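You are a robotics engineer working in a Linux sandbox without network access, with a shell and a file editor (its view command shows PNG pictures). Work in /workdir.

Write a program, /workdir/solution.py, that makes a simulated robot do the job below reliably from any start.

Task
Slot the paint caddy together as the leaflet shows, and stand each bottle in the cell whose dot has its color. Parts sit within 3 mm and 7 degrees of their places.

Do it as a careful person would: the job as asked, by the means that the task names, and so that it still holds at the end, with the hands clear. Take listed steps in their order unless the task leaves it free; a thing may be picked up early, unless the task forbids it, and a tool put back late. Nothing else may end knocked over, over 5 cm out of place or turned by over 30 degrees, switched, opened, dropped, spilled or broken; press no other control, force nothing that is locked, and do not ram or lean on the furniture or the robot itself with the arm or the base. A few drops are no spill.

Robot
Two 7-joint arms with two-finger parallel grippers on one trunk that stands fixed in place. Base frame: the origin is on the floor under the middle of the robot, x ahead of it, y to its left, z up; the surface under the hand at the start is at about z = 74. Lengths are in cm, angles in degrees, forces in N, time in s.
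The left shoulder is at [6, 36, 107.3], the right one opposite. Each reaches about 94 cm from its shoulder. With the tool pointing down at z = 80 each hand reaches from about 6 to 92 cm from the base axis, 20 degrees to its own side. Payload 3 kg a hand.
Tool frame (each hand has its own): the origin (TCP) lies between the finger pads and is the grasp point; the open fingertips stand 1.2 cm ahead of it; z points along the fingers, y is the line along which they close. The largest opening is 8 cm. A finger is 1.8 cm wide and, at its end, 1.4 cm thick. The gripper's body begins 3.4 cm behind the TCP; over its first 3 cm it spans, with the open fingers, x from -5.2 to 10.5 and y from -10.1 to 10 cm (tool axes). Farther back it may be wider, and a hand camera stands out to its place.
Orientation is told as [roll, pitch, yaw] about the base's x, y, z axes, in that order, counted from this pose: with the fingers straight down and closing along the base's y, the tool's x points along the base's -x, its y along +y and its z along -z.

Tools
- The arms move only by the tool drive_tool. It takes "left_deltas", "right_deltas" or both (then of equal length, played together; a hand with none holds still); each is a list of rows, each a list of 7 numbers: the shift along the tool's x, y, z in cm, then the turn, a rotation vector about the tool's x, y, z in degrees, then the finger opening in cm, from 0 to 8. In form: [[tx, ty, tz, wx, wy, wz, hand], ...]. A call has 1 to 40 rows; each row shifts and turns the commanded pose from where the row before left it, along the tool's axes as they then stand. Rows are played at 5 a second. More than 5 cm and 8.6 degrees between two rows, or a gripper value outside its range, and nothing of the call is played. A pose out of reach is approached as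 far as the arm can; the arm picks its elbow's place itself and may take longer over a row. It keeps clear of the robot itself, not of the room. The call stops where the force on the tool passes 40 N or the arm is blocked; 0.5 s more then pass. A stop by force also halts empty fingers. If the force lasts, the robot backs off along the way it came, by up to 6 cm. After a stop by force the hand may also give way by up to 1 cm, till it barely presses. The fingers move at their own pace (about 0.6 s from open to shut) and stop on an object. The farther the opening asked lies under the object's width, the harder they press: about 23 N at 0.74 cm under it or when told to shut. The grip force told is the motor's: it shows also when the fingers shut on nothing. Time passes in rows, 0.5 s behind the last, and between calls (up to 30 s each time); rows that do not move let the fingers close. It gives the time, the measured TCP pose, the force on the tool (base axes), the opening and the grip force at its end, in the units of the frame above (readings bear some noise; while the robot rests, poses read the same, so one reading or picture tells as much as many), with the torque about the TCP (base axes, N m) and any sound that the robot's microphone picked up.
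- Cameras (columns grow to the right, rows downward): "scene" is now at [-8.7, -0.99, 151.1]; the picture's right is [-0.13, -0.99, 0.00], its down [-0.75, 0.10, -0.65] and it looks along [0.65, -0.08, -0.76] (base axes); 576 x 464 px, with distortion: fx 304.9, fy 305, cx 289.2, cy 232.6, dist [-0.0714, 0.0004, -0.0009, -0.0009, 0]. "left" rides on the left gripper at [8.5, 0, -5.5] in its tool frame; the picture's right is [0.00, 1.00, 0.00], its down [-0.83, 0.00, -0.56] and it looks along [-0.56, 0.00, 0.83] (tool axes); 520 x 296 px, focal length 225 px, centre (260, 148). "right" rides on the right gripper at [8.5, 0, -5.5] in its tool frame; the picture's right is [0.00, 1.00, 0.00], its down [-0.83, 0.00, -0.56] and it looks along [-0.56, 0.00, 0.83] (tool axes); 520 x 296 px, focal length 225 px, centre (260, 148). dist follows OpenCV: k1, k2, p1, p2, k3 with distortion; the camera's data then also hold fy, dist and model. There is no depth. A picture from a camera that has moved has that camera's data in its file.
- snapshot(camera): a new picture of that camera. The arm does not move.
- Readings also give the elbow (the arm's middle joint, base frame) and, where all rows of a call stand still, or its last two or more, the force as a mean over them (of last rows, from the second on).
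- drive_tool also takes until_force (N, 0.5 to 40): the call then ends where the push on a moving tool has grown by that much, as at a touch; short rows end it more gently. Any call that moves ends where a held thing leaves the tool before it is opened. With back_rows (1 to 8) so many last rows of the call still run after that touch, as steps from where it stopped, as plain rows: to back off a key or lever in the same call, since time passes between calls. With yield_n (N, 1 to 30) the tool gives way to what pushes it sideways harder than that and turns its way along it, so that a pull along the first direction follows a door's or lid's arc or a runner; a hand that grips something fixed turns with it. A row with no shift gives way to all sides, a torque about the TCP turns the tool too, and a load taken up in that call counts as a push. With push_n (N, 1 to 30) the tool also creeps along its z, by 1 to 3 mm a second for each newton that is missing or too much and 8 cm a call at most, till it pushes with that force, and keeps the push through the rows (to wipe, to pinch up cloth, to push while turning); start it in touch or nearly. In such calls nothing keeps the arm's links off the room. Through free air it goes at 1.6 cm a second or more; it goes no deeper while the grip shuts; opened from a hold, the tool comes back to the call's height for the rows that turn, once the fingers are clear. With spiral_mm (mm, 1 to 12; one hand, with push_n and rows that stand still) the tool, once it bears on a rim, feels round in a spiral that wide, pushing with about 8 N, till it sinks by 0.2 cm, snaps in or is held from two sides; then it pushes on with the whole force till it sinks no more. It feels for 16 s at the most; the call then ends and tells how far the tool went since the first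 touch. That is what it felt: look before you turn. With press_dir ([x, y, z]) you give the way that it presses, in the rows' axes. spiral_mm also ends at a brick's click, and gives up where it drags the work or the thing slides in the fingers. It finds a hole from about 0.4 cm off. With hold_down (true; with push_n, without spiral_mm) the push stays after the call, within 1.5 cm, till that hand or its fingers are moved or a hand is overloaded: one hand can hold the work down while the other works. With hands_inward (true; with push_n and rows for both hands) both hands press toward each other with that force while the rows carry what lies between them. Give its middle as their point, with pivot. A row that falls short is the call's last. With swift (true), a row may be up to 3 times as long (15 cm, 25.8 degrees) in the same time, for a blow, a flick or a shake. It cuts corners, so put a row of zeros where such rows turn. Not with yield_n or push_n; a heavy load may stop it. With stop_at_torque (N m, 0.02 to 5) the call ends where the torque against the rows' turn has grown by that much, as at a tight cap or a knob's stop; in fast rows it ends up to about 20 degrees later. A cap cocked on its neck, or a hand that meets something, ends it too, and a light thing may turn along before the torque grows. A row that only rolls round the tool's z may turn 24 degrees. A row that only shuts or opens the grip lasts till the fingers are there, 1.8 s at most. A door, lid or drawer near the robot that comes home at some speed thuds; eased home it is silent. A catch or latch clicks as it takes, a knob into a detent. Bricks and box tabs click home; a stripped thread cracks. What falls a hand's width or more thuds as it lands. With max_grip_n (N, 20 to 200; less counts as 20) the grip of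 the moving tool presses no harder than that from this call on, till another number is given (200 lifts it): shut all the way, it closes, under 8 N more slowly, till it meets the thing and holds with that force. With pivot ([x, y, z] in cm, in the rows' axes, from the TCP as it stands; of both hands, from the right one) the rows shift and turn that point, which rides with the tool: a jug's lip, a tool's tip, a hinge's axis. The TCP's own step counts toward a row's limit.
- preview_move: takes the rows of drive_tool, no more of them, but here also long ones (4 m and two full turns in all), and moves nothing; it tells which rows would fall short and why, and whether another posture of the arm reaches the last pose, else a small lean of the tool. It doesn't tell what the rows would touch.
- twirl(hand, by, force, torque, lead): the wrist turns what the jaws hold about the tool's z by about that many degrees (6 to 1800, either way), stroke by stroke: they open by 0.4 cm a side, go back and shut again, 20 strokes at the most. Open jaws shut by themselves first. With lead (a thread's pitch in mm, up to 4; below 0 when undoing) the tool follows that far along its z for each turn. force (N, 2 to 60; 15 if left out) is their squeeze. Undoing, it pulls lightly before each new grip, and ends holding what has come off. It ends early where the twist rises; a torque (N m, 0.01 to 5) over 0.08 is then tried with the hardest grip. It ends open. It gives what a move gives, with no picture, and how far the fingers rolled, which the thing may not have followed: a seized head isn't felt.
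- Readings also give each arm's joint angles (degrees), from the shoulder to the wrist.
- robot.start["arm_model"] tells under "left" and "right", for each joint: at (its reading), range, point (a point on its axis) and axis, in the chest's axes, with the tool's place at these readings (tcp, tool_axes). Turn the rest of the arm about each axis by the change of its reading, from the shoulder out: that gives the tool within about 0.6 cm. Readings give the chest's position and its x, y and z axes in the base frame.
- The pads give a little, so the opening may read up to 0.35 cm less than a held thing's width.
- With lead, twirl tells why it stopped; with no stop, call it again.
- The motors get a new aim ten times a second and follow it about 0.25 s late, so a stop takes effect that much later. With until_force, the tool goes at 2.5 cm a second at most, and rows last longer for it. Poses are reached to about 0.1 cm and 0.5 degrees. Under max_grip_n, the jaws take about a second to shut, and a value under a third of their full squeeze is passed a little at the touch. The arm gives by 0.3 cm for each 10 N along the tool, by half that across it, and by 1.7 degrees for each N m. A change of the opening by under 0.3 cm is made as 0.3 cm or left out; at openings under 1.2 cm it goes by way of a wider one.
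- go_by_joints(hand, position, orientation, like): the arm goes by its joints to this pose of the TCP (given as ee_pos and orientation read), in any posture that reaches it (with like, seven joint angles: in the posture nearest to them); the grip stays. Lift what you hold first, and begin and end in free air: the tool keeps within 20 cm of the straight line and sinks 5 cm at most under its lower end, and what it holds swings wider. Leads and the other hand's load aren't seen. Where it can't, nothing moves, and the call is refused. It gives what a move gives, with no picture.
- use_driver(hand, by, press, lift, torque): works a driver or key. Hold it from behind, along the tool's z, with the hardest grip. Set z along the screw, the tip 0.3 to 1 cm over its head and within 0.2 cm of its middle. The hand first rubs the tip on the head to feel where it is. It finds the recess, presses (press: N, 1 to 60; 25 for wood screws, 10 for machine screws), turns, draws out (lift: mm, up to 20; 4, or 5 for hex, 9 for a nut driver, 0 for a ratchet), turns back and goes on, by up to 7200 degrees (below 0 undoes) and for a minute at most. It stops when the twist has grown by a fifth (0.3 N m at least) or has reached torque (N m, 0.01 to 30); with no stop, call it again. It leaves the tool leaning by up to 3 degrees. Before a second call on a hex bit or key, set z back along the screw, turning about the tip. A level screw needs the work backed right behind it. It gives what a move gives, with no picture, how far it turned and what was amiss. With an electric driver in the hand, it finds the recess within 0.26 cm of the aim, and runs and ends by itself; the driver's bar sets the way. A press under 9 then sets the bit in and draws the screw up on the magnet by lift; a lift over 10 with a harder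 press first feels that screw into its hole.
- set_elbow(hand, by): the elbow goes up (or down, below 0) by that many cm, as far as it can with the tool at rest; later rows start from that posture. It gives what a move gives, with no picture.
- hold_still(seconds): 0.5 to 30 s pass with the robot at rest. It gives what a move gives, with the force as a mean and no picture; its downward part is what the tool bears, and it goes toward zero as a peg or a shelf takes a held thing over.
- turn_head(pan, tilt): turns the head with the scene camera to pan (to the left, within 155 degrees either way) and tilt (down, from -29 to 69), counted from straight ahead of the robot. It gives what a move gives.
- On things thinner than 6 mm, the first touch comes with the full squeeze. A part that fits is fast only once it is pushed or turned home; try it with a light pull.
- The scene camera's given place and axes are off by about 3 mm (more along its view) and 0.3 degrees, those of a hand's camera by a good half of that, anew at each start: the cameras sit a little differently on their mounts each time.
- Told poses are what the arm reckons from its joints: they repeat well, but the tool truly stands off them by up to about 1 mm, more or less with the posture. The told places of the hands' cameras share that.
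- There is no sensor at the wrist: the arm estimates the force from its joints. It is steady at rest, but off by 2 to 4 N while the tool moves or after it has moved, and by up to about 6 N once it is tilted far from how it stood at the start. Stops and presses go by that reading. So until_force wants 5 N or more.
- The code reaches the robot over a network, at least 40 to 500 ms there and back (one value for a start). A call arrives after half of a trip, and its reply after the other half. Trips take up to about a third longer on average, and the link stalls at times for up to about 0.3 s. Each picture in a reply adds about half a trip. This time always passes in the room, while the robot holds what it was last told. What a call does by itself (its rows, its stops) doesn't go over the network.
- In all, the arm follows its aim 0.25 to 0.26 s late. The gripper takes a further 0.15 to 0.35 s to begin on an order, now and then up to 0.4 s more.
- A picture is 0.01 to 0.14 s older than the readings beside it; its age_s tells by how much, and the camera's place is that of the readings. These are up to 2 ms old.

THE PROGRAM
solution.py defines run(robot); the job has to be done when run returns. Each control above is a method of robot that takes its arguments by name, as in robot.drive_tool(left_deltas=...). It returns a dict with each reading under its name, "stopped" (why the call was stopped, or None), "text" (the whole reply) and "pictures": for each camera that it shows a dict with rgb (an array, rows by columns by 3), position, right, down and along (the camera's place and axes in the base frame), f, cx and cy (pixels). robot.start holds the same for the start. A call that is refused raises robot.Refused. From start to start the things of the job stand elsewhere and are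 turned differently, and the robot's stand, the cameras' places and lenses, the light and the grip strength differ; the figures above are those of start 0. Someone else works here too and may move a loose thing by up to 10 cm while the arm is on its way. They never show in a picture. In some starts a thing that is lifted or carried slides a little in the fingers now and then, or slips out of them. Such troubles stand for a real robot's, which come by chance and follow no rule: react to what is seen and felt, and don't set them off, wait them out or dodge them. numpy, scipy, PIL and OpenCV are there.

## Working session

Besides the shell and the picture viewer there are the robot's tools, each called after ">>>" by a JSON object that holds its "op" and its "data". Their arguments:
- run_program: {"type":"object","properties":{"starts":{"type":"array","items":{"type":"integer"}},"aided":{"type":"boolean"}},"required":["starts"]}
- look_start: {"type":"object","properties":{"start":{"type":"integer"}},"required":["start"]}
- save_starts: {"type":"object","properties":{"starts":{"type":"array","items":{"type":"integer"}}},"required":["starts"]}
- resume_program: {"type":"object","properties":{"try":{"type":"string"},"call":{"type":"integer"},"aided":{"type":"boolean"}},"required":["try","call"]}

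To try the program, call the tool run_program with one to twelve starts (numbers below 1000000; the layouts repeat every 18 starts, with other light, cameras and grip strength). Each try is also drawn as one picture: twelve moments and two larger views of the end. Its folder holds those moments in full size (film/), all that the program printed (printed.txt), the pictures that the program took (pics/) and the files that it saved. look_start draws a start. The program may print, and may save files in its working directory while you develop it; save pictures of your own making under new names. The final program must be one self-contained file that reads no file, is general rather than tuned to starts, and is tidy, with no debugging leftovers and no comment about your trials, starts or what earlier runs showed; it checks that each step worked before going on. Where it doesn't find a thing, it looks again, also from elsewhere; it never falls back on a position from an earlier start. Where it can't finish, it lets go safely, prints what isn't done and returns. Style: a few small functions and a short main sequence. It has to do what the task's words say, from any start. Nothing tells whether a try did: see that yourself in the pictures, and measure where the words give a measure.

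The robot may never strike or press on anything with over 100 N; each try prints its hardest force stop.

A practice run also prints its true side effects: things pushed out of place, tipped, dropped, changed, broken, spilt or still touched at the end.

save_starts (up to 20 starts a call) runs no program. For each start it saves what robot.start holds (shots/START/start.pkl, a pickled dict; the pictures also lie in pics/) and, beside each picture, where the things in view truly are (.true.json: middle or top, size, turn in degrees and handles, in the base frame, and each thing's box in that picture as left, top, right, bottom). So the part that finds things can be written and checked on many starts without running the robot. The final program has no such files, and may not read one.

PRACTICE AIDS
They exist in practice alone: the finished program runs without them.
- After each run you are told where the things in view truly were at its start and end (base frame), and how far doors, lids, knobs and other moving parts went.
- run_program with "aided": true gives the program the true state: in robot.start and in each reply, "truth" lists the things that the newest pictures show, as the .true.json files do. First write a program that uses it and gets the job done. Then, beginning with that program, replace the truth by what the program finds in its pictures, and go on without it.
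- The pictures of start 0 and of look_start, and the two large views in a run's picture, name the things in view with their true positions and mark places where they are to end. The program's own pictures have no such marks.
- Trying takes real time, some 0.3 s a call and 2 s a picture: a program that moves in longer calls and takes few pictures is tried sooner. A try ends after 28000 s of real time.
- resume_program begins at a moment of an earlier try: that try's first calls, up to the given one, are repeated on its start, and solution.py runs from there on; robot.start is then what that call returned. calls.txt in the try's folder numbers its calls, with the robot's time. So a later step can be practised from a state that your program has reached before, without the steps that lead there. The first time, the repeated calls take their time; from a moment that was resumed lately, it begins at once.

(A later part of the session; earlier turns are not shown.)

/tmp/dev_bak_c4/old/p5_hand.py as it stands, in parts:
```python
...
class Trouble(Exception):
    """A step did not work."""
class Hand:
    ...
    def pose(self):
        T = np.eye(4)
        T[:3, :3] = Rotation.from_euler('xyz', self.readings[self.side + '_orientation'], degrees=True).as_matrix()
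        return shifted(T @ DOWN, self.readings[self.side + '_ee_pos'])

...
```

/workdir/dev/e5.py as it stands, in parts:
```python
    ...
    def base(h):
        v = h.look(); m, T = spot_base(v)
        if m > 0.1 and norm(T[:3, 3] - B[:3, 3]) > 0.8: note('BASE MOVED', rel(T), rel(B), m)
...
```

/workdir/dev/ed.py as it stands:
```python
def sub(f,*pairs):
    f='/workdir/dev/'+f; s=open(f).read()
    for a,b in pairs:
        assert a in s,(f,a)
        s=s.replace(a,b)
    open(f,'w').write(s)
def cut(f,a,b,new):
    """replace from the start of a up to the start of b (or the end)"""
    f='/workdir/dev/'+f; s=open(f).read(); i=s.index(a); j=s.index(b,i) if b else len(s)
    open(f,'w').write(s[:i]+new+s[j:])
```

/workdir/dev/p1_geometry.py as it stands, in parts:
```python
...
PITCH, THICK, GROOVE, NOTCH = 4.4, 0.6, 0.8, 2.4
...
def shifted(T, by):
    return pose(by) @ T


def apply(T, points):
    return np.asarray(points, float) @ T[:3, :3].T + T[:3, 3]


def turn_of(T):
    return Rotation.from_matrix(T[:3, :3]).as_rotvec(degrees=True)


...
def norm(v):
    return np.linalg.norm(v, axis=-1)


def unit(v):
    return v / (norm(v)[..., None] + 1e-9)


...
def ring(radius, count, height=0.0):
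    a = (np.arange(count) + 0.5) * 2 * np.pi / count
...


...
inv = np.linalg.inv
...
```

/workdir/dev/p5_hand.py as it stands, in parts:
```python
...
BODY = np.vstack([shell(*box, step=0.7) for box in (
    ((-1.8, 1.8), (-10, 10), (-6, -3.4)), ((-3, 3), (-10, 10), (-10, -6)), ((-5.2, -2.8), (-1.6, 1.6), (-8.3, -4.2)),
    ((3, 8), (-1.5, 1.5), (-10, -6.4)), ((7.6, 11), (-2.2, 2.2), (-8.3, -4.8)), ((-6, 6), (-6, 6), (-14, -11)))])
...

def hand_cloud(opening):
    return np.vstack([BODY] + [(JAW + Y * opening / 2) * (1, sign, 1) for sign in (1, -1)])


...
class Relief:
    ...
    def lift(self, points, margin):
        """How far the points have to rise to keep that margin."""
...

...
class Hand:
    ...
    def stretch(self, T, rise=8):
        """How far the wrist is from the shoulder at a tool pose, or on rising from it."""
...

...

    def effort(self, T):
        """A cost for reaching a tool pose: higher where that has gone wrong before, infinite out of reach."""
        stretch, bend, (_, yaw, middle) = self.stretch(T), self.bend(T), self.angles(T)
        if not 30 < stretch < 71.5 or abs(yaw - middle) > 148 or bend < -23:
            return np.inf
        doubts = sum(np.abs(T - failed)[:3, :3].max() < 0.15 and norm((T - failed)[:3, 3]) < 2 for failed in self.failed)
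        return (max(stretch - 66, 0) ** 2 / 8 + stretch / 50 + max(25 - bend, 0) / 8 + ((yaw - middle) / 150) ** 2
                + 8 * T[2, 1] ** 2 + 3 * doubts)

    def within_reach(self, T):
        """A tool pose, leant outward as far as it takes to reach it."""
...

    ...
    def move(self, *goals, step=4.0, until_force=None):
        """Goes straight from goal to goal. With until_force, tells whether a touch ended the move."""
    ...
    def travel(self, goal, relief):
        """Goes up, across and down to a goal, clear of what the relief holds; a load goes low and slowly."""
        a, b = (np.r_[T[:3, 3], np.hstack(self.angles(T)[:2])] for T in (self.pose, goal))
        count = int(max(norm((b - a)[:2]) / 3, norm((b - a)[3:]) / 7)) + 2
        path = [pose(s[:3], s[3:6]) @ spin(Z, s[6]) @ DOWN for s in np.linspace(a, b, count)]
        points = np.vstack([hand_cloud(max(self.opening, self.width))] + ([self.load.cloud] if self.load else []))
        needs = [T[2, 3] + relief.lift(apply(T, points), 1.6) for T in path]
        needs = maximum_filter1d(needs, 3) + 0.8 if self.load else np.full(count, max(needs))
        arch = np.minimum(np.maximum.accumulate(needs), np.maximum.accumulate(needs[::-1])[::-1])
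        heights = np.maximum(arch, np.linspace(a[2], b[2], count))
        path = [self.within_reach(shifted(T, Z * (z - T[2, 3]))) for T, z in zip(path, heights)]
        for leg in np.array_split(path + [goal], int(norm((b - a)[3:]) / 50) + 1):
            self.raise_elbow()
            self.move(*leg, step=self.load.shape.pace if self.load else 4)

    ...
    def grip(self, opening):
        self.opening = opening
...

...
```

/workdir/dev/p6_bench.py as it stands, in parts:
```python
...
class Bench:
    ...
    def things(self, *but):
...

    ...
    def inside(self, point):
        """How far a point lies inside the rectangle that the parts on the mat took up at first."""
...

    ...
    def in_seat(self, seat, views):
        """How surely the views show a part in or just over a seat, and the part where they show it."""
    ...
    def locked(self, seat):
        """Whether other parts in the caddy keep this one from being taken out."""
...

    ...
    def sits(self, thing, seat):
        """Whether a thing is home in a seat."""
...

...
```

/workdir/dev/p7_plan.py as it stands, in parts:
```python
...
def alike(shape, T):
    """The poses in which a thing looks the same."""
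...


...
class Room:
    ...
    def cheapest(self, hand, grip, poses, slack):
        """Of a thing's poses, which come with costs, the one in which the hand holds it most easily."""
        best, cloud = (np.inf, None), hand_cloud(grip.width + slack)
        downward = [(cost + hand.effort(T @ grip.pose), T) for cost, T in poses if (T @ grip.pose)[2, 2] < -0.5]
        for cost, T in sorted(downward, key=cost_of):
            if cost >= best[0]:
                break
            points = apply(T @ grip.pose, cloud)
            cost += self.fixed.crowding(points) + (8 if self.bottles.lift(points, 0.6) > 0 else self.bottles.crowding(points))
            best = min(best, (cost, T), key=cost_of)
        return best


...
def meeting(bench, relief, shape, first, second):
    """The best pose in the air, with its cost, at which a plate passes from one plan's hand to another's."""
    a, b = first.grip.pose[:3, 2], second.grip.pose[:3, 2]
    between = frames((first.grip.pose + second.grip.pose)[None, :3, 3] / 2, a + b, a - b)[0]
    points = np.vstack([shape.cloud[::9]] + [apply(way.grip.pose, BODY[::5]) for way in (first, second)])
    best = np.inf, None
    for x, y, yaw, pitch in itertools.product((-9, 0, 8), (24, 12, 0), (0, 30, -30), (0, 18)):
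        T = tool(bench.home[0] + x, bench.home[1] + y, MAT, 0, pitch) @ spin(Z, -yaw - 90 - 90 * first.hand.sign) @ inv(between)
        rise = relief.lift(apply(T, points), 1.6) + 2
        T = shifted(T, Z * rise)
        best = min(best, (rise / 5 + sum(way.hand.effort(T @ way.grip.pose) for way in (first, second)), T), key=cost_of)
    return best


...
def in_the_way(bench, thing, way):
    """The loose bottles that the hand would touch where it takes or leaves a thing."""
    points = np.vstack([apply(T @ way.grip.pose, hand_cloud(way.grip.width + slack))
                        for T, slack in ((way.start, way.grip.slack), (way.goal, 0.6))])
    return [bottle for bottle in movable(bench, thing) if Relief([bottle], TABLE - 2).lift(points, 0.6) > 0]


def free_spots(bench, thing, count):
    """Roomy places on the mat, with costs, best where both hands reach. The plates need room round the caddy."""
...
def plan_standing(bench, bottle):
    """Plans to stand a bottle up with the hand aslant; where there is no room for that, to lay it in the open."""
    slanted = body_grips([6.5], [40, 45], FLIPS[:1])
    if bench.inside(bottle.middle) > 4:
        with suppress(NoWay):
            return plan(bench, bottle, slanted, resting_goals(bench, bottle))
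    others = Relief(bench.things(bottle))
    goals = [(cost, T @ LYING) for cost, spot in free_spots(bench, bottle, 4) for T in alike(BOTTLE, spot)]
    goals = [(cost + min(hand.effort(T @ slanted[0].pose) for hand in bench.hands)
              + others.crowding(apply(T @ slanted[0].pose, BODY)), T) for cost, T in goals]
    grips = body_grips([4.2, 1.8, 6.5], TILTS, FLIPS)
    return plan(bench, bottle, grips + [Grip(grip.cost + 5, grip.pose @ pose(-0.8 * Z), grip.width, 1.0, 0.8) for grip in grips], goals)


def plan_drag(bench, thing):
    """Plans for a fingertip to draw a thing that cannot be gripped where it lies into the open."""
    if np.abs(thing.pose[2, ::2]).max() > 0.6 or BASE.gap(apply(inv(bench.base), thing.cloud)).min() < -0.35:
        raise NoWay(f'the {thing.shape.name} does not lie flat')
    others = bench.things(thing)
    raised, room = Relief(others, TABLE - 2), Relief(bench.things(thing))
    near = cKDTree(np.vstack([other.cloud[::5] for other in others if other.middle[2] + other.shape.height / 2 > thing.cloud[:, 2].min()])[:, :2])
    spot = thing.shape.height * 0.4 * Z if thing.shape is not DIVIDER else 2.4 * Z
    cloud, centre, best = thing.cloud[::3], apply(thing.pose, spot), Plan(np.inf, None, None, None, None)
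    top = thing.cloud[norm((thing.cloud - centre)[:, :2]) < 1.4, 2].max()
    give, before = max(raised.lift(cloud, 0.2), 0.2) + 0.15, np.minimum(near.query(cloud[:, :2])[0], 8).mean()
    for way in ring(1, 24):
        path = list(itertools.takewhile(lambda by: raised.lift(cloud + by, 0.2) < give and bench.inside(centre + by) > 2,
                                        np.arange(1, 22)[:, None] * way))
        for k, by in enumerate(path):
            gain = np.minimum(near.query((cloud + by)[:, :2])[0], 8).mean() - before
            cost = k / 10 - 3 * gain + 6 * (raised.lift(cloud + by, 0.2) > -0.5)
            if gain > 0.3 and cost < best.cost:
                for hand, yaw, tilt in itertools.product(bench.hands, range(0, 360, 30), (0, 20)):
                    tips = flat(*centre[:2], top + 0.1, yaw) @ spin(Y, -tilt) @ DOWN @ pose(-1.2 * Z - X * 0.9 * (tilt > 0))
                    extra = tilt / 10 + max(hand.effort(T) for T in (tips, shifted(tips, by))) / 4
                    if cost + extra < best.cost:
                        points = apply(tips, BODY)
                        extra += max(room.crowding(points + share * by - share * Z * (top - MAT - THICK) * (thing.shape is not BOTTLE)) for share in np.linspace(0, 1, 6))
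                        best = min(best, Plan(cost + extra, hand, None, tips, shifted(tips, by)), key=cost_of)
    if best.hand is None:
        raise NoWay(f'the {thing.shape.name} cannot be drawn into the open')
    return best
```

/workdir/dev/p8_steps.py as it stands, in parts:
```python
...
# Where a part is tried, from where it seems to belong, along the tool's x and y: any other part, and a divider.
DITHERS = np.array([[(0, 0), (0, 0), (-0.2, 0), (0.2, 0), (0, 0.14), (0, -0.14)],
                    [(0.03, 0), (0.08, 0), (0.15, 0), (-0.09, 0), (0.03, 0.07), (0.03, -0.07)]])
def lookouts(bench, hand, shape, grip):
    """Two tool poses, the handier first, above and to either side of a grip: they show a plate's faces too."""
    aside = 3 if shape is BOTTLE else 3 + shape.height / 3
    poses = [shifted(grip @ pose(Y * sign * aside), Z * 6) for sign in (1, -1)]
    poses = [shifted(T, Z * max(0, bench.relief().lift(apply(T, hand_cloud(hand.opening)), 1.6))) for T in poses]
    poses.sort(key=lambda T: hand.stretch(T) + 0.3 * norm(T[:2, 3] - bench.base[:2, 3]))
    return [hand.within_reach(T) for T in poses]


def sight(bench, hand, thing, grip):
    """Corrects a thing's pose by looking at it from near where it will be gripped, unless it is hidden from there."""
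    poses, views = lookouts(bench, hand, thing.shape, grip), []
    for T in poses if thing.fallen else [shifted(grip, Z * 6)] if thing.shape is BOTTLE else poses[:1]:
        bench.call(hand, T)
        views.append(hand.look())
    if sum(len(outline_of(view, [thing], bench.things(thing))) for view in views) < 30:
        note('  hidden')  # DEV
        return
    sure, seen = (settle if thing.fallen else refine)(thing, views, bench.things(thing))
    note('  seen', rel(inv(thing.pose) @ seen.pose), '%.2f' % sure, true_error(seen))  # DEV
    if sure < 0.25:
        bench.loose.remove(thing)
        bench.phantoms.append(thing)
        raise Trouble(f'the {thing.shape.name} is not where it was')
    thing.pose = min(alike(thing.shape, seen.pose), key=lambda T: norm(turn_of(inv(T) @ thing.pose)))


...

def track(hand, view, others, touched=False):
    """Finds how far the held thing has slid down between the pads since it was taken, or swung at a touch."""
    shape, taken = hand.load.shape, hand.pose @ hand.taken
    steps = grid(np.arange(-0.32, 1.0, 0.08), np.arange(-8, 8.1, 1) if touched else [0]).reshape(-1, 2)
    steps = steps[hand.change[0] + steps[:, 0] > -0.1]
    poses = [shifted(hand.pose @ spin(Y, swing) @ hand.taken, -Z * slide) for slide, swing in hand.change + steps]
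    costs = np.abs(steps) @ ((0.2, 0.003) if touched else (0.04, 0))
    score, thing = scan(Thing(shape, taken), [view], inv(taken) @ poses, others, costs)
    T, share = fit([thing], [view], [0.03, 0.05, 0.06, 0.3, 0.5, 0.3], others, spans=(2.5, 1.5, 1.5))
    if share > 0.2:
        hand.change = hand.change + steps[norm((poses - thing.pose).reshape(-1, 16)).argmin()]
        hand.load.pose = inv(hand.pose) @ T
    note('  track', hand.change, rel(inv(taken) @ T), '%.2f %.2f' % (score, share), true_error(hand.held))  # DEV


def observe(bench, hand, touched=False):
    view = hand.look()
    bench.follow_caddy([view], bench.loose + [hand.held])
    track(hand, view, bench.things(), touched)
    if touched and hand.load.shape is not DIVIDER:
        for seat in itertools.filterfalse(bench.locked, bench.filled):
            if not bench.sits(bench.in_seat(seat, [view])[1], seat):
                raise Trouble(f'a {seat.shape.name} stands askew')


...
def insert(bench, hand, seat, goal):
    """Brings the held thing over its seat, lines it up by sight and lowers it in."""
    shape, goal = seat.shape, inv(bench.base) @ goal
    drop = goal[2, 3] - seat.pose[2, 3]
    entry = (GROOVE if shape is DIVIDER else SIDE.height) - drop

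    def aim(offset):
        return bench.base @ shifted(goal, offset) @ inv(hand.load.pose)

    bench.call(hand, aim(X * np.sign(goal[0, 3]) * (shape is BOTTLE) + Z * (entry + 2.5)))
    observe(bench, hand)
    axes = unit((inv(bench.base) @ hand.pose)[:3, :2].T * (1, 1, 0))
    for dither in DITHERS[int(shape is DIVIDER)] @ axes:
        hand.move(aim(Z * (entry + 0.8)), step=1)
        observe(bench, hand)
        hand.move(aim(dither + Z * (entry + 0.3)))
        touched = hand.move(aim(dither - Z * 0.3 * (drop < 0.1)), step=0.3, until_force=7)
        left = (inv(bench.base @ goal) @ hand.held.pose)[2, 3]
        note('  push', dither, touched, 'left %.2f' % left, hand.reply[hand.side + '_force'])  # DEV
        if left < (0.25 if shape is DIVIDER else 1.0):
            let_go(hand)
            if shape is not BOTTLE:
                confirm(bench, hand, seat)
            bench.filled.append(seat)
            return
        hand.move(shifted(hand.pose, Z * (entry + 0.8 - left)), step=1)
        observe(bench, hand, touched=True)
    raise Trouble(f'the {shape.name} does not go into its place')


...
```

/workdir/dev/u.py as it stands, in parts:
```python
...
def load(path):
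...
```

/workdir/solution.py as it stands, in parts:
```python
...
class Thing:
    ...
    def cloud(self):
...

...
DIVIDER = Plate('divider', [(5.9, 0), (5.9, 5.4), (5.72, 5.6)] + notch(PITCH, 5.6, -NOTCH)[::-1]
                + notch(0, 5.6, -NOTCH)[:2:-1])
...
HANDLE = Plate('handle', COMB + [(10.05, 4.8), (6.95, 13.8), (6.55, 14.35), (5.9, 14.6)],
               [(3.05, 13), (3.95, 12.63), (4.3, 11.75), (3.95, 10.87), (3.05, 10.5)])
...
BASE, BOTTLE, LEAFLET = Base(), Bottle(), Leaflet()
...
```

View /workdir/runs/023_start110/film.png

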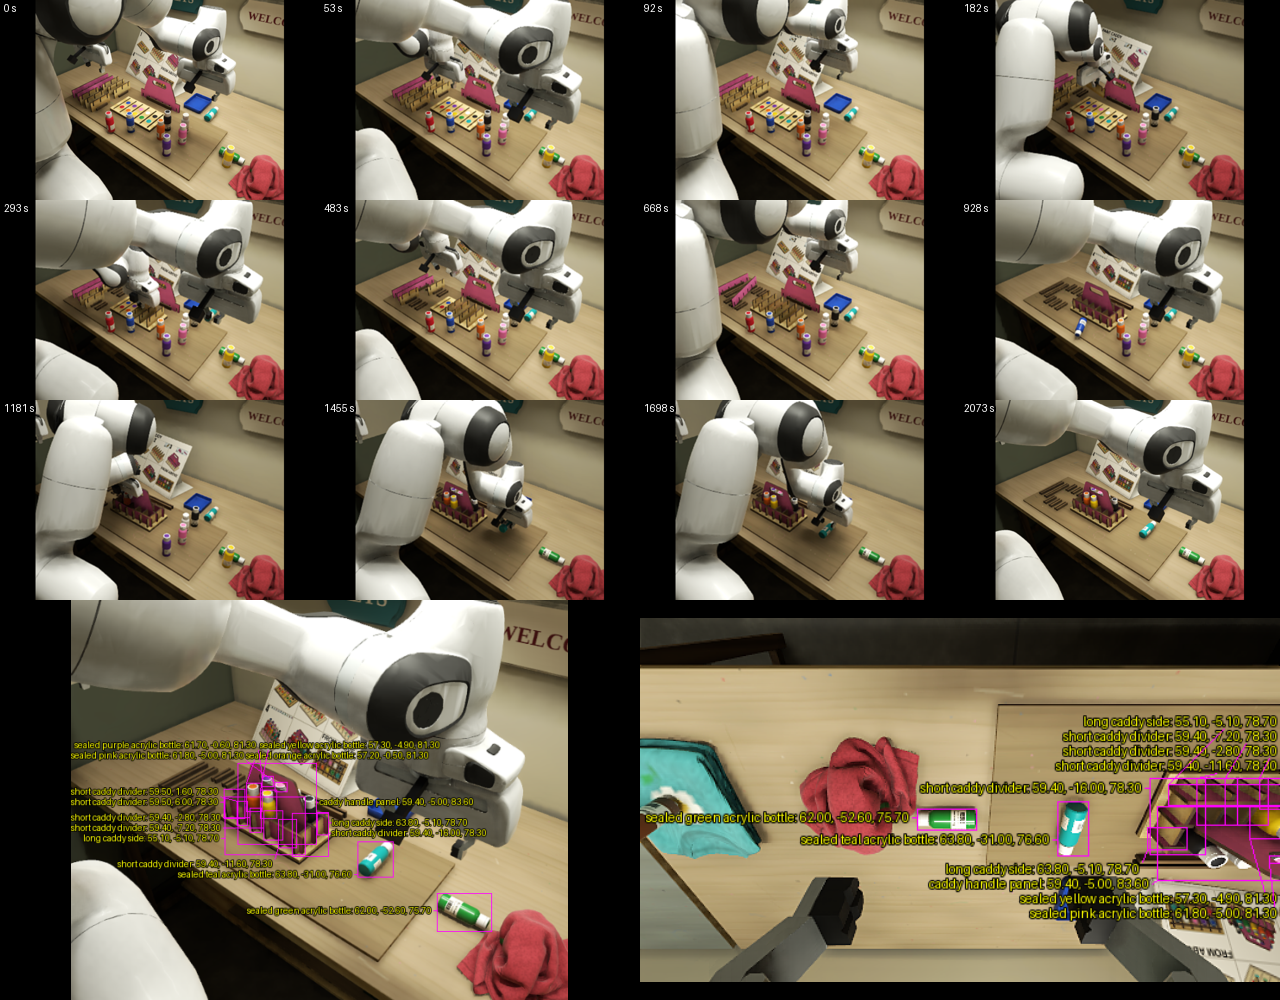

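```bash
cd /workdir && python3 - <<'EOF'
import sys; sys.path.insert(0,'dev')
from ed import *
sub('p5_hand.py',
("""def hand_cloud(opening):""","""WRIST = np.vstack([ring(6 * np.sin(a), int(28 * np.sin(a)), -6 * np.cos(a)) for a in np.linspace(0.15, 1.5, 7)])


def hand_cloud(opening):"""),
("""    def effort(self, T):""","""    def cloud(self, T, points):
        \"\"\"Points told in the tool's frame, and the underside of the wrist and forearm, at a tool pose.\"\"\"
        arm = T[:3, 3] - 21 * T[:3, 2] - self.shoulder
        arm -= 8.8 * unit(arm - arm @ T[:3, 2] * T[:3, 2])
        elbow = arm / 2 + Z * np.sqrt(max(36 ** 2 - arm @ arm / 4, 0))
        return np.vstack([apply(T, points)] + [self.shoulder + at + WRIST for at in np.linspace(arm, elbow, 8)[:4]])

    def effort(self, T):"""),
("""        if not 30 < stretch < 71.5 or abs(yaw - middle) > 148 or bend < -23:
            return np.inf
        doubts = sum(np.abs(T - failed)[:3, :3].max() < 0.15 and norm((T - failed)[:3, 3]) < 2 for failed in self.failed)
""","""        doubts = sum(np.abs(T - failed)[:3, :3].max() < 0.15 and norm((T - failed)[:3, 3]) < 2 for failed in self.failed)
        if not 30 < stretch < 71.5 or abs(yaw - middle) > 148 or bend < -23 or doubts > 2:
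            return np.inf
"""),
("relief.lift(apply(T, points), 1.6) for T in path]","relief.lift(self.cloud(T, points), 1.6) for T in path]"))
sub('p7_plan.py',
("            points = apply(T @ grip.pose, cloud)\n","            points = hand.cloud(T @ grip.pose, cloud)\n"),
("np.vstack([apply(T @ way.grip.pose, hand_cloud(way.grip.width + slack))","np.vstack([way.hand.cloud(T @ way.grip.pose, hand_cloud(way.grip.width + slack))"),
("""    points = np.vstack([shape.cloud[::9]] + [apply(way.grip.pose, BODY[::5]) for way in (first, second)])
""",""),
("        rise = relief.lift(apply(T, points), 1.6) + 2\n","""        points = [way.hand.cloud(T @ way.grip.pose, BODY[::5]) for way in (first, second)]
        rise = relief.lift(np.vstack([apply(T, shape.cloud[::9]), *points]), 1.6) + 2
"""),
("points = apply(tips, BODY)","points = hand.cloud(tips, BODY)"),
("if bench.inside(bottle.middle) > 4:","if bench.inside(bottle.middle) > 0:"),
("for cost, spot in free_spots(bench, bottle, 4) for T in alike(BOTTLE, spot)]","for cost, spot in free_spots(bench, bottle, 5) for T in alike(BOTTLE, spot)\n             if norm((spot[:3, 3] - bottle.middle)[:2]) > 2]"))
sub('p8_steps.py',
("""    \"\"\"Two tool poses, the handier first, above and to either side of a grip: they show a plate's faces too.\"\"\"
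    aside = 3 if shape is BOTTLE else 3 + shape.height / 3
    poses = [shifted(grip @ pose(Y * sign * aside), Z * 6) for sign in (1, -1)]
    poses = [shifted(T, Z * max(0, bench.relief().lift(apply(T, hand_cloud(hand.opening)), 1.6))) for T in poses]
    poses.sort(key=lambda T: hand.stretch(T) + 0.3 * norm(T[:2, 3] - bench.base[:2, 3]))
    return [hand.within_reach(T) for T in poses]
""","""    \"\"\"Two tool poses, the handier first, above and to the side of a grip: they show a plate's faces too.\"\"\"
    aside, relief = 3 if shape is BOTTLE else 3 + shape.height / 3, bench.relief()
    poses = [shifted(grip @ pose(Y * sign * aside), Z * 6) for sign in (1, -1, 0)]
    poses = [shifted(T, Z * max(0, relief.lift(hand.cloud(T, hand_cloud(hand.opening)), 1.6))) for T in poses]
    sides = sorted(poses[:2], key=lambda T: hand.stretch(T) + 0.3 * norm(T[:2, 3] - bench.base[:2, 3]))
    return [hand.within_reach(T) for T in [T for T in sides if hand.stretch(T, 0) < 72] + poses[2:]][:2]
"""),
("""    thing.pose = min(alike(thing.shape, seen.pose), key=lambda T: norm(turn_of(inv(T) @ thing.pose)))
""","""    move = min((inv(thing.pose) @ T for T in alike(thing.shape, seen.pose)), key=lambda T: norm(turn_of(T)))
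    if thing.shape is HANDLE and not thing.fallen:
        move[:3, 3] *= Y    # its ends do not show from here
    thing.pose = thing.pose @ move
"""),
("def track(hand, view, others, touched=False):","def track(hand, view, others, swung=False):"),
("np.arange(-8, 8.1, 1) if touched else [0]","np.arange(-8, 8.1, 1) if swung else [0]"),
("((0.2, 0.003) if touched else (0.04, 0))","((0.2, shape.height / 1700) if swung else (0.04, 0))"),
("""def observe(bench, hand, touched=False):
""","""def observe(bench, hand, swung=False):
    \"\"\"Corrects the poses of the caddy and of the held thing, and gives the view.\"\"\"
"""),
("""    track(hand, view, bench.things(), touched)
    if touched and hand.load.shape is not DIVIDER:
        for seat in itertools.filterfalse(bench.locked, bench.filled):
            if not bench.sits(bench.in_seat(seat, [view])[1], seat):
                raise Trouble(f'a {seat.shape.name} stands askew')
""","""    track(hand, view, bench.things(), swung)
    return view
"""),
("""        observe(bench, hand, touched=True)
""","""        view = observe(bench, hand, swung=shape is not HANDLE or abs(left - NOTCH - 0.2) > 0.2)
        unlocked = [other for other in bench.filled if shape is not DIVIDER and not bench.locked(other)]
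        if not all(bench.sits(bench.in_seat(other, [view])[1], other) for other in unlocked):
            break
"""),
("[[(0, 0), (0, 0), (-0.2, 0), (0.2, 0), (0, 0.14), (0, -0.14)],","[[(0, 0), (-0.08, 0), (0.22, 0), (-0.3, 0), (0, 0.14), (0, -0.14)],"))
EOF
cat dev/t_first.py dev/t_plan.py | head -60
```

```text
import sys; sys.path.insert(0,'dev')
from lib import *
import lib
VERBOSE[0]=0
acc=[]
lib.note=lambda *a: acc.append(a) if a[0]=='accept' else None
for run in sys.argv[1:]:
    b,V,E=replay(run,0); t=time.time(); acc.clear()
    b.take_stock(V,E)
    tr=list(b.truth.values())
    bad=[(th.shape.name,(th.middle-b.home).round().tolist()) for th in b.loose if th.shape is not BOTTLE and min([norm(np.array(x['centre'])-th.middle) for x in tr if th.shape.name in x['name']],default=0)>0.5]
    def summ(s):
        w=s.split(); yes=[float(x[1:]) for x in w if x[0]=='*']; no=[float(x) for x in w if x[0]!='*']
        return '%d>%.2f|%.2f'%(len(yes),min(yes,default=0),max([x for x in no if x<min(yes,default=9)],default=0))
    print(run,'%.0fs'%(time.time()-t),'miss',b.missing(),'unseated',sum(th.shape is BOTTLE and not th.seat for th in b.loose),bad,' '.join(a[1][0]+summ(a[2]) for a in acc if a[1]),flush=True)
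import sys; sys.path.insert(0,'dev')
from lib import *
r=Fake(); r.start=pickle.load(open('shots/5/start.pkl','rb')); b=Bench(r)
b.base=flat(59.4,0,FLOOR); b.home=b.base[:3,3]; b.known=True; b.area=(np.array([43,-39.]),np.array([75,37.]))
b.racks=[Thing(Rack(DIVIDER),flat(59.4+x,y,MAT)) for x in (-7.7,7.3) for y in (18.5,23,27.5)]+[Thing(Rack(SIDE),flat(59.9,y,MAT)) for y in (32,36.5)]+[Thing(Rack(HANDLE),flat(72.4,-3,MAT,90))]
def show(th,extra=[]):
    b.loose=[th]+extra; t=time.time()
    try:
        P=plan_righting(b,th)
        for w in P: print('  ',w.hand.side,'%.1f'%w.cost,rel(w.grip.pose).round(1),w.grip.width,w.grip.sink,'from',np.hstack(w.hand.angles(w.start@w.grip.pose)[:2]).round(),'to',np.hstack(w.hand.angles(w.goal@w.grip.pose)[:2]).round(),(w.goal@w.grip.pose)[:3,3].round())
    except NoWay as e: print('  ',e)
    print(th.shape.name,'%.1fs'%(time.time()-t))
H=Thing(HANDLE,b.racks[-1].pose); S2=[Thing(SIDE,r.pose) for r in b.racks[6:8]]
show(Thing(DIVIDER,flat(55,8,FLOOR+0.3,10)@spin(X,90),True),[H]+S2)
show(Thing(DIVIDER,flat(48,5,MAT+0.3,80)@spin(X,-90),True),[H]+S2)
b.filled=b.seats[:6]
show(Thing(SIDE,flat(54,30,76.65,-3)@spin(X,90),True),[H,S2[1]])
show(Thing(SIDE,flat(58,3,81.4,60)@spin(X,90),True),[H,S2[1]])
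b.filled=b.seats[:8]
show(Thing(HANDLE,flat(66,0,81.4,90)@spin(X,-90),True))
b.filled=b.seats[:9]
show(Thing(BOTTLE,flat(60,-30,MAT,60)@LYING))
show(Thing(BOTTLE,flat(50,0,MAT,90)@LYING))
```

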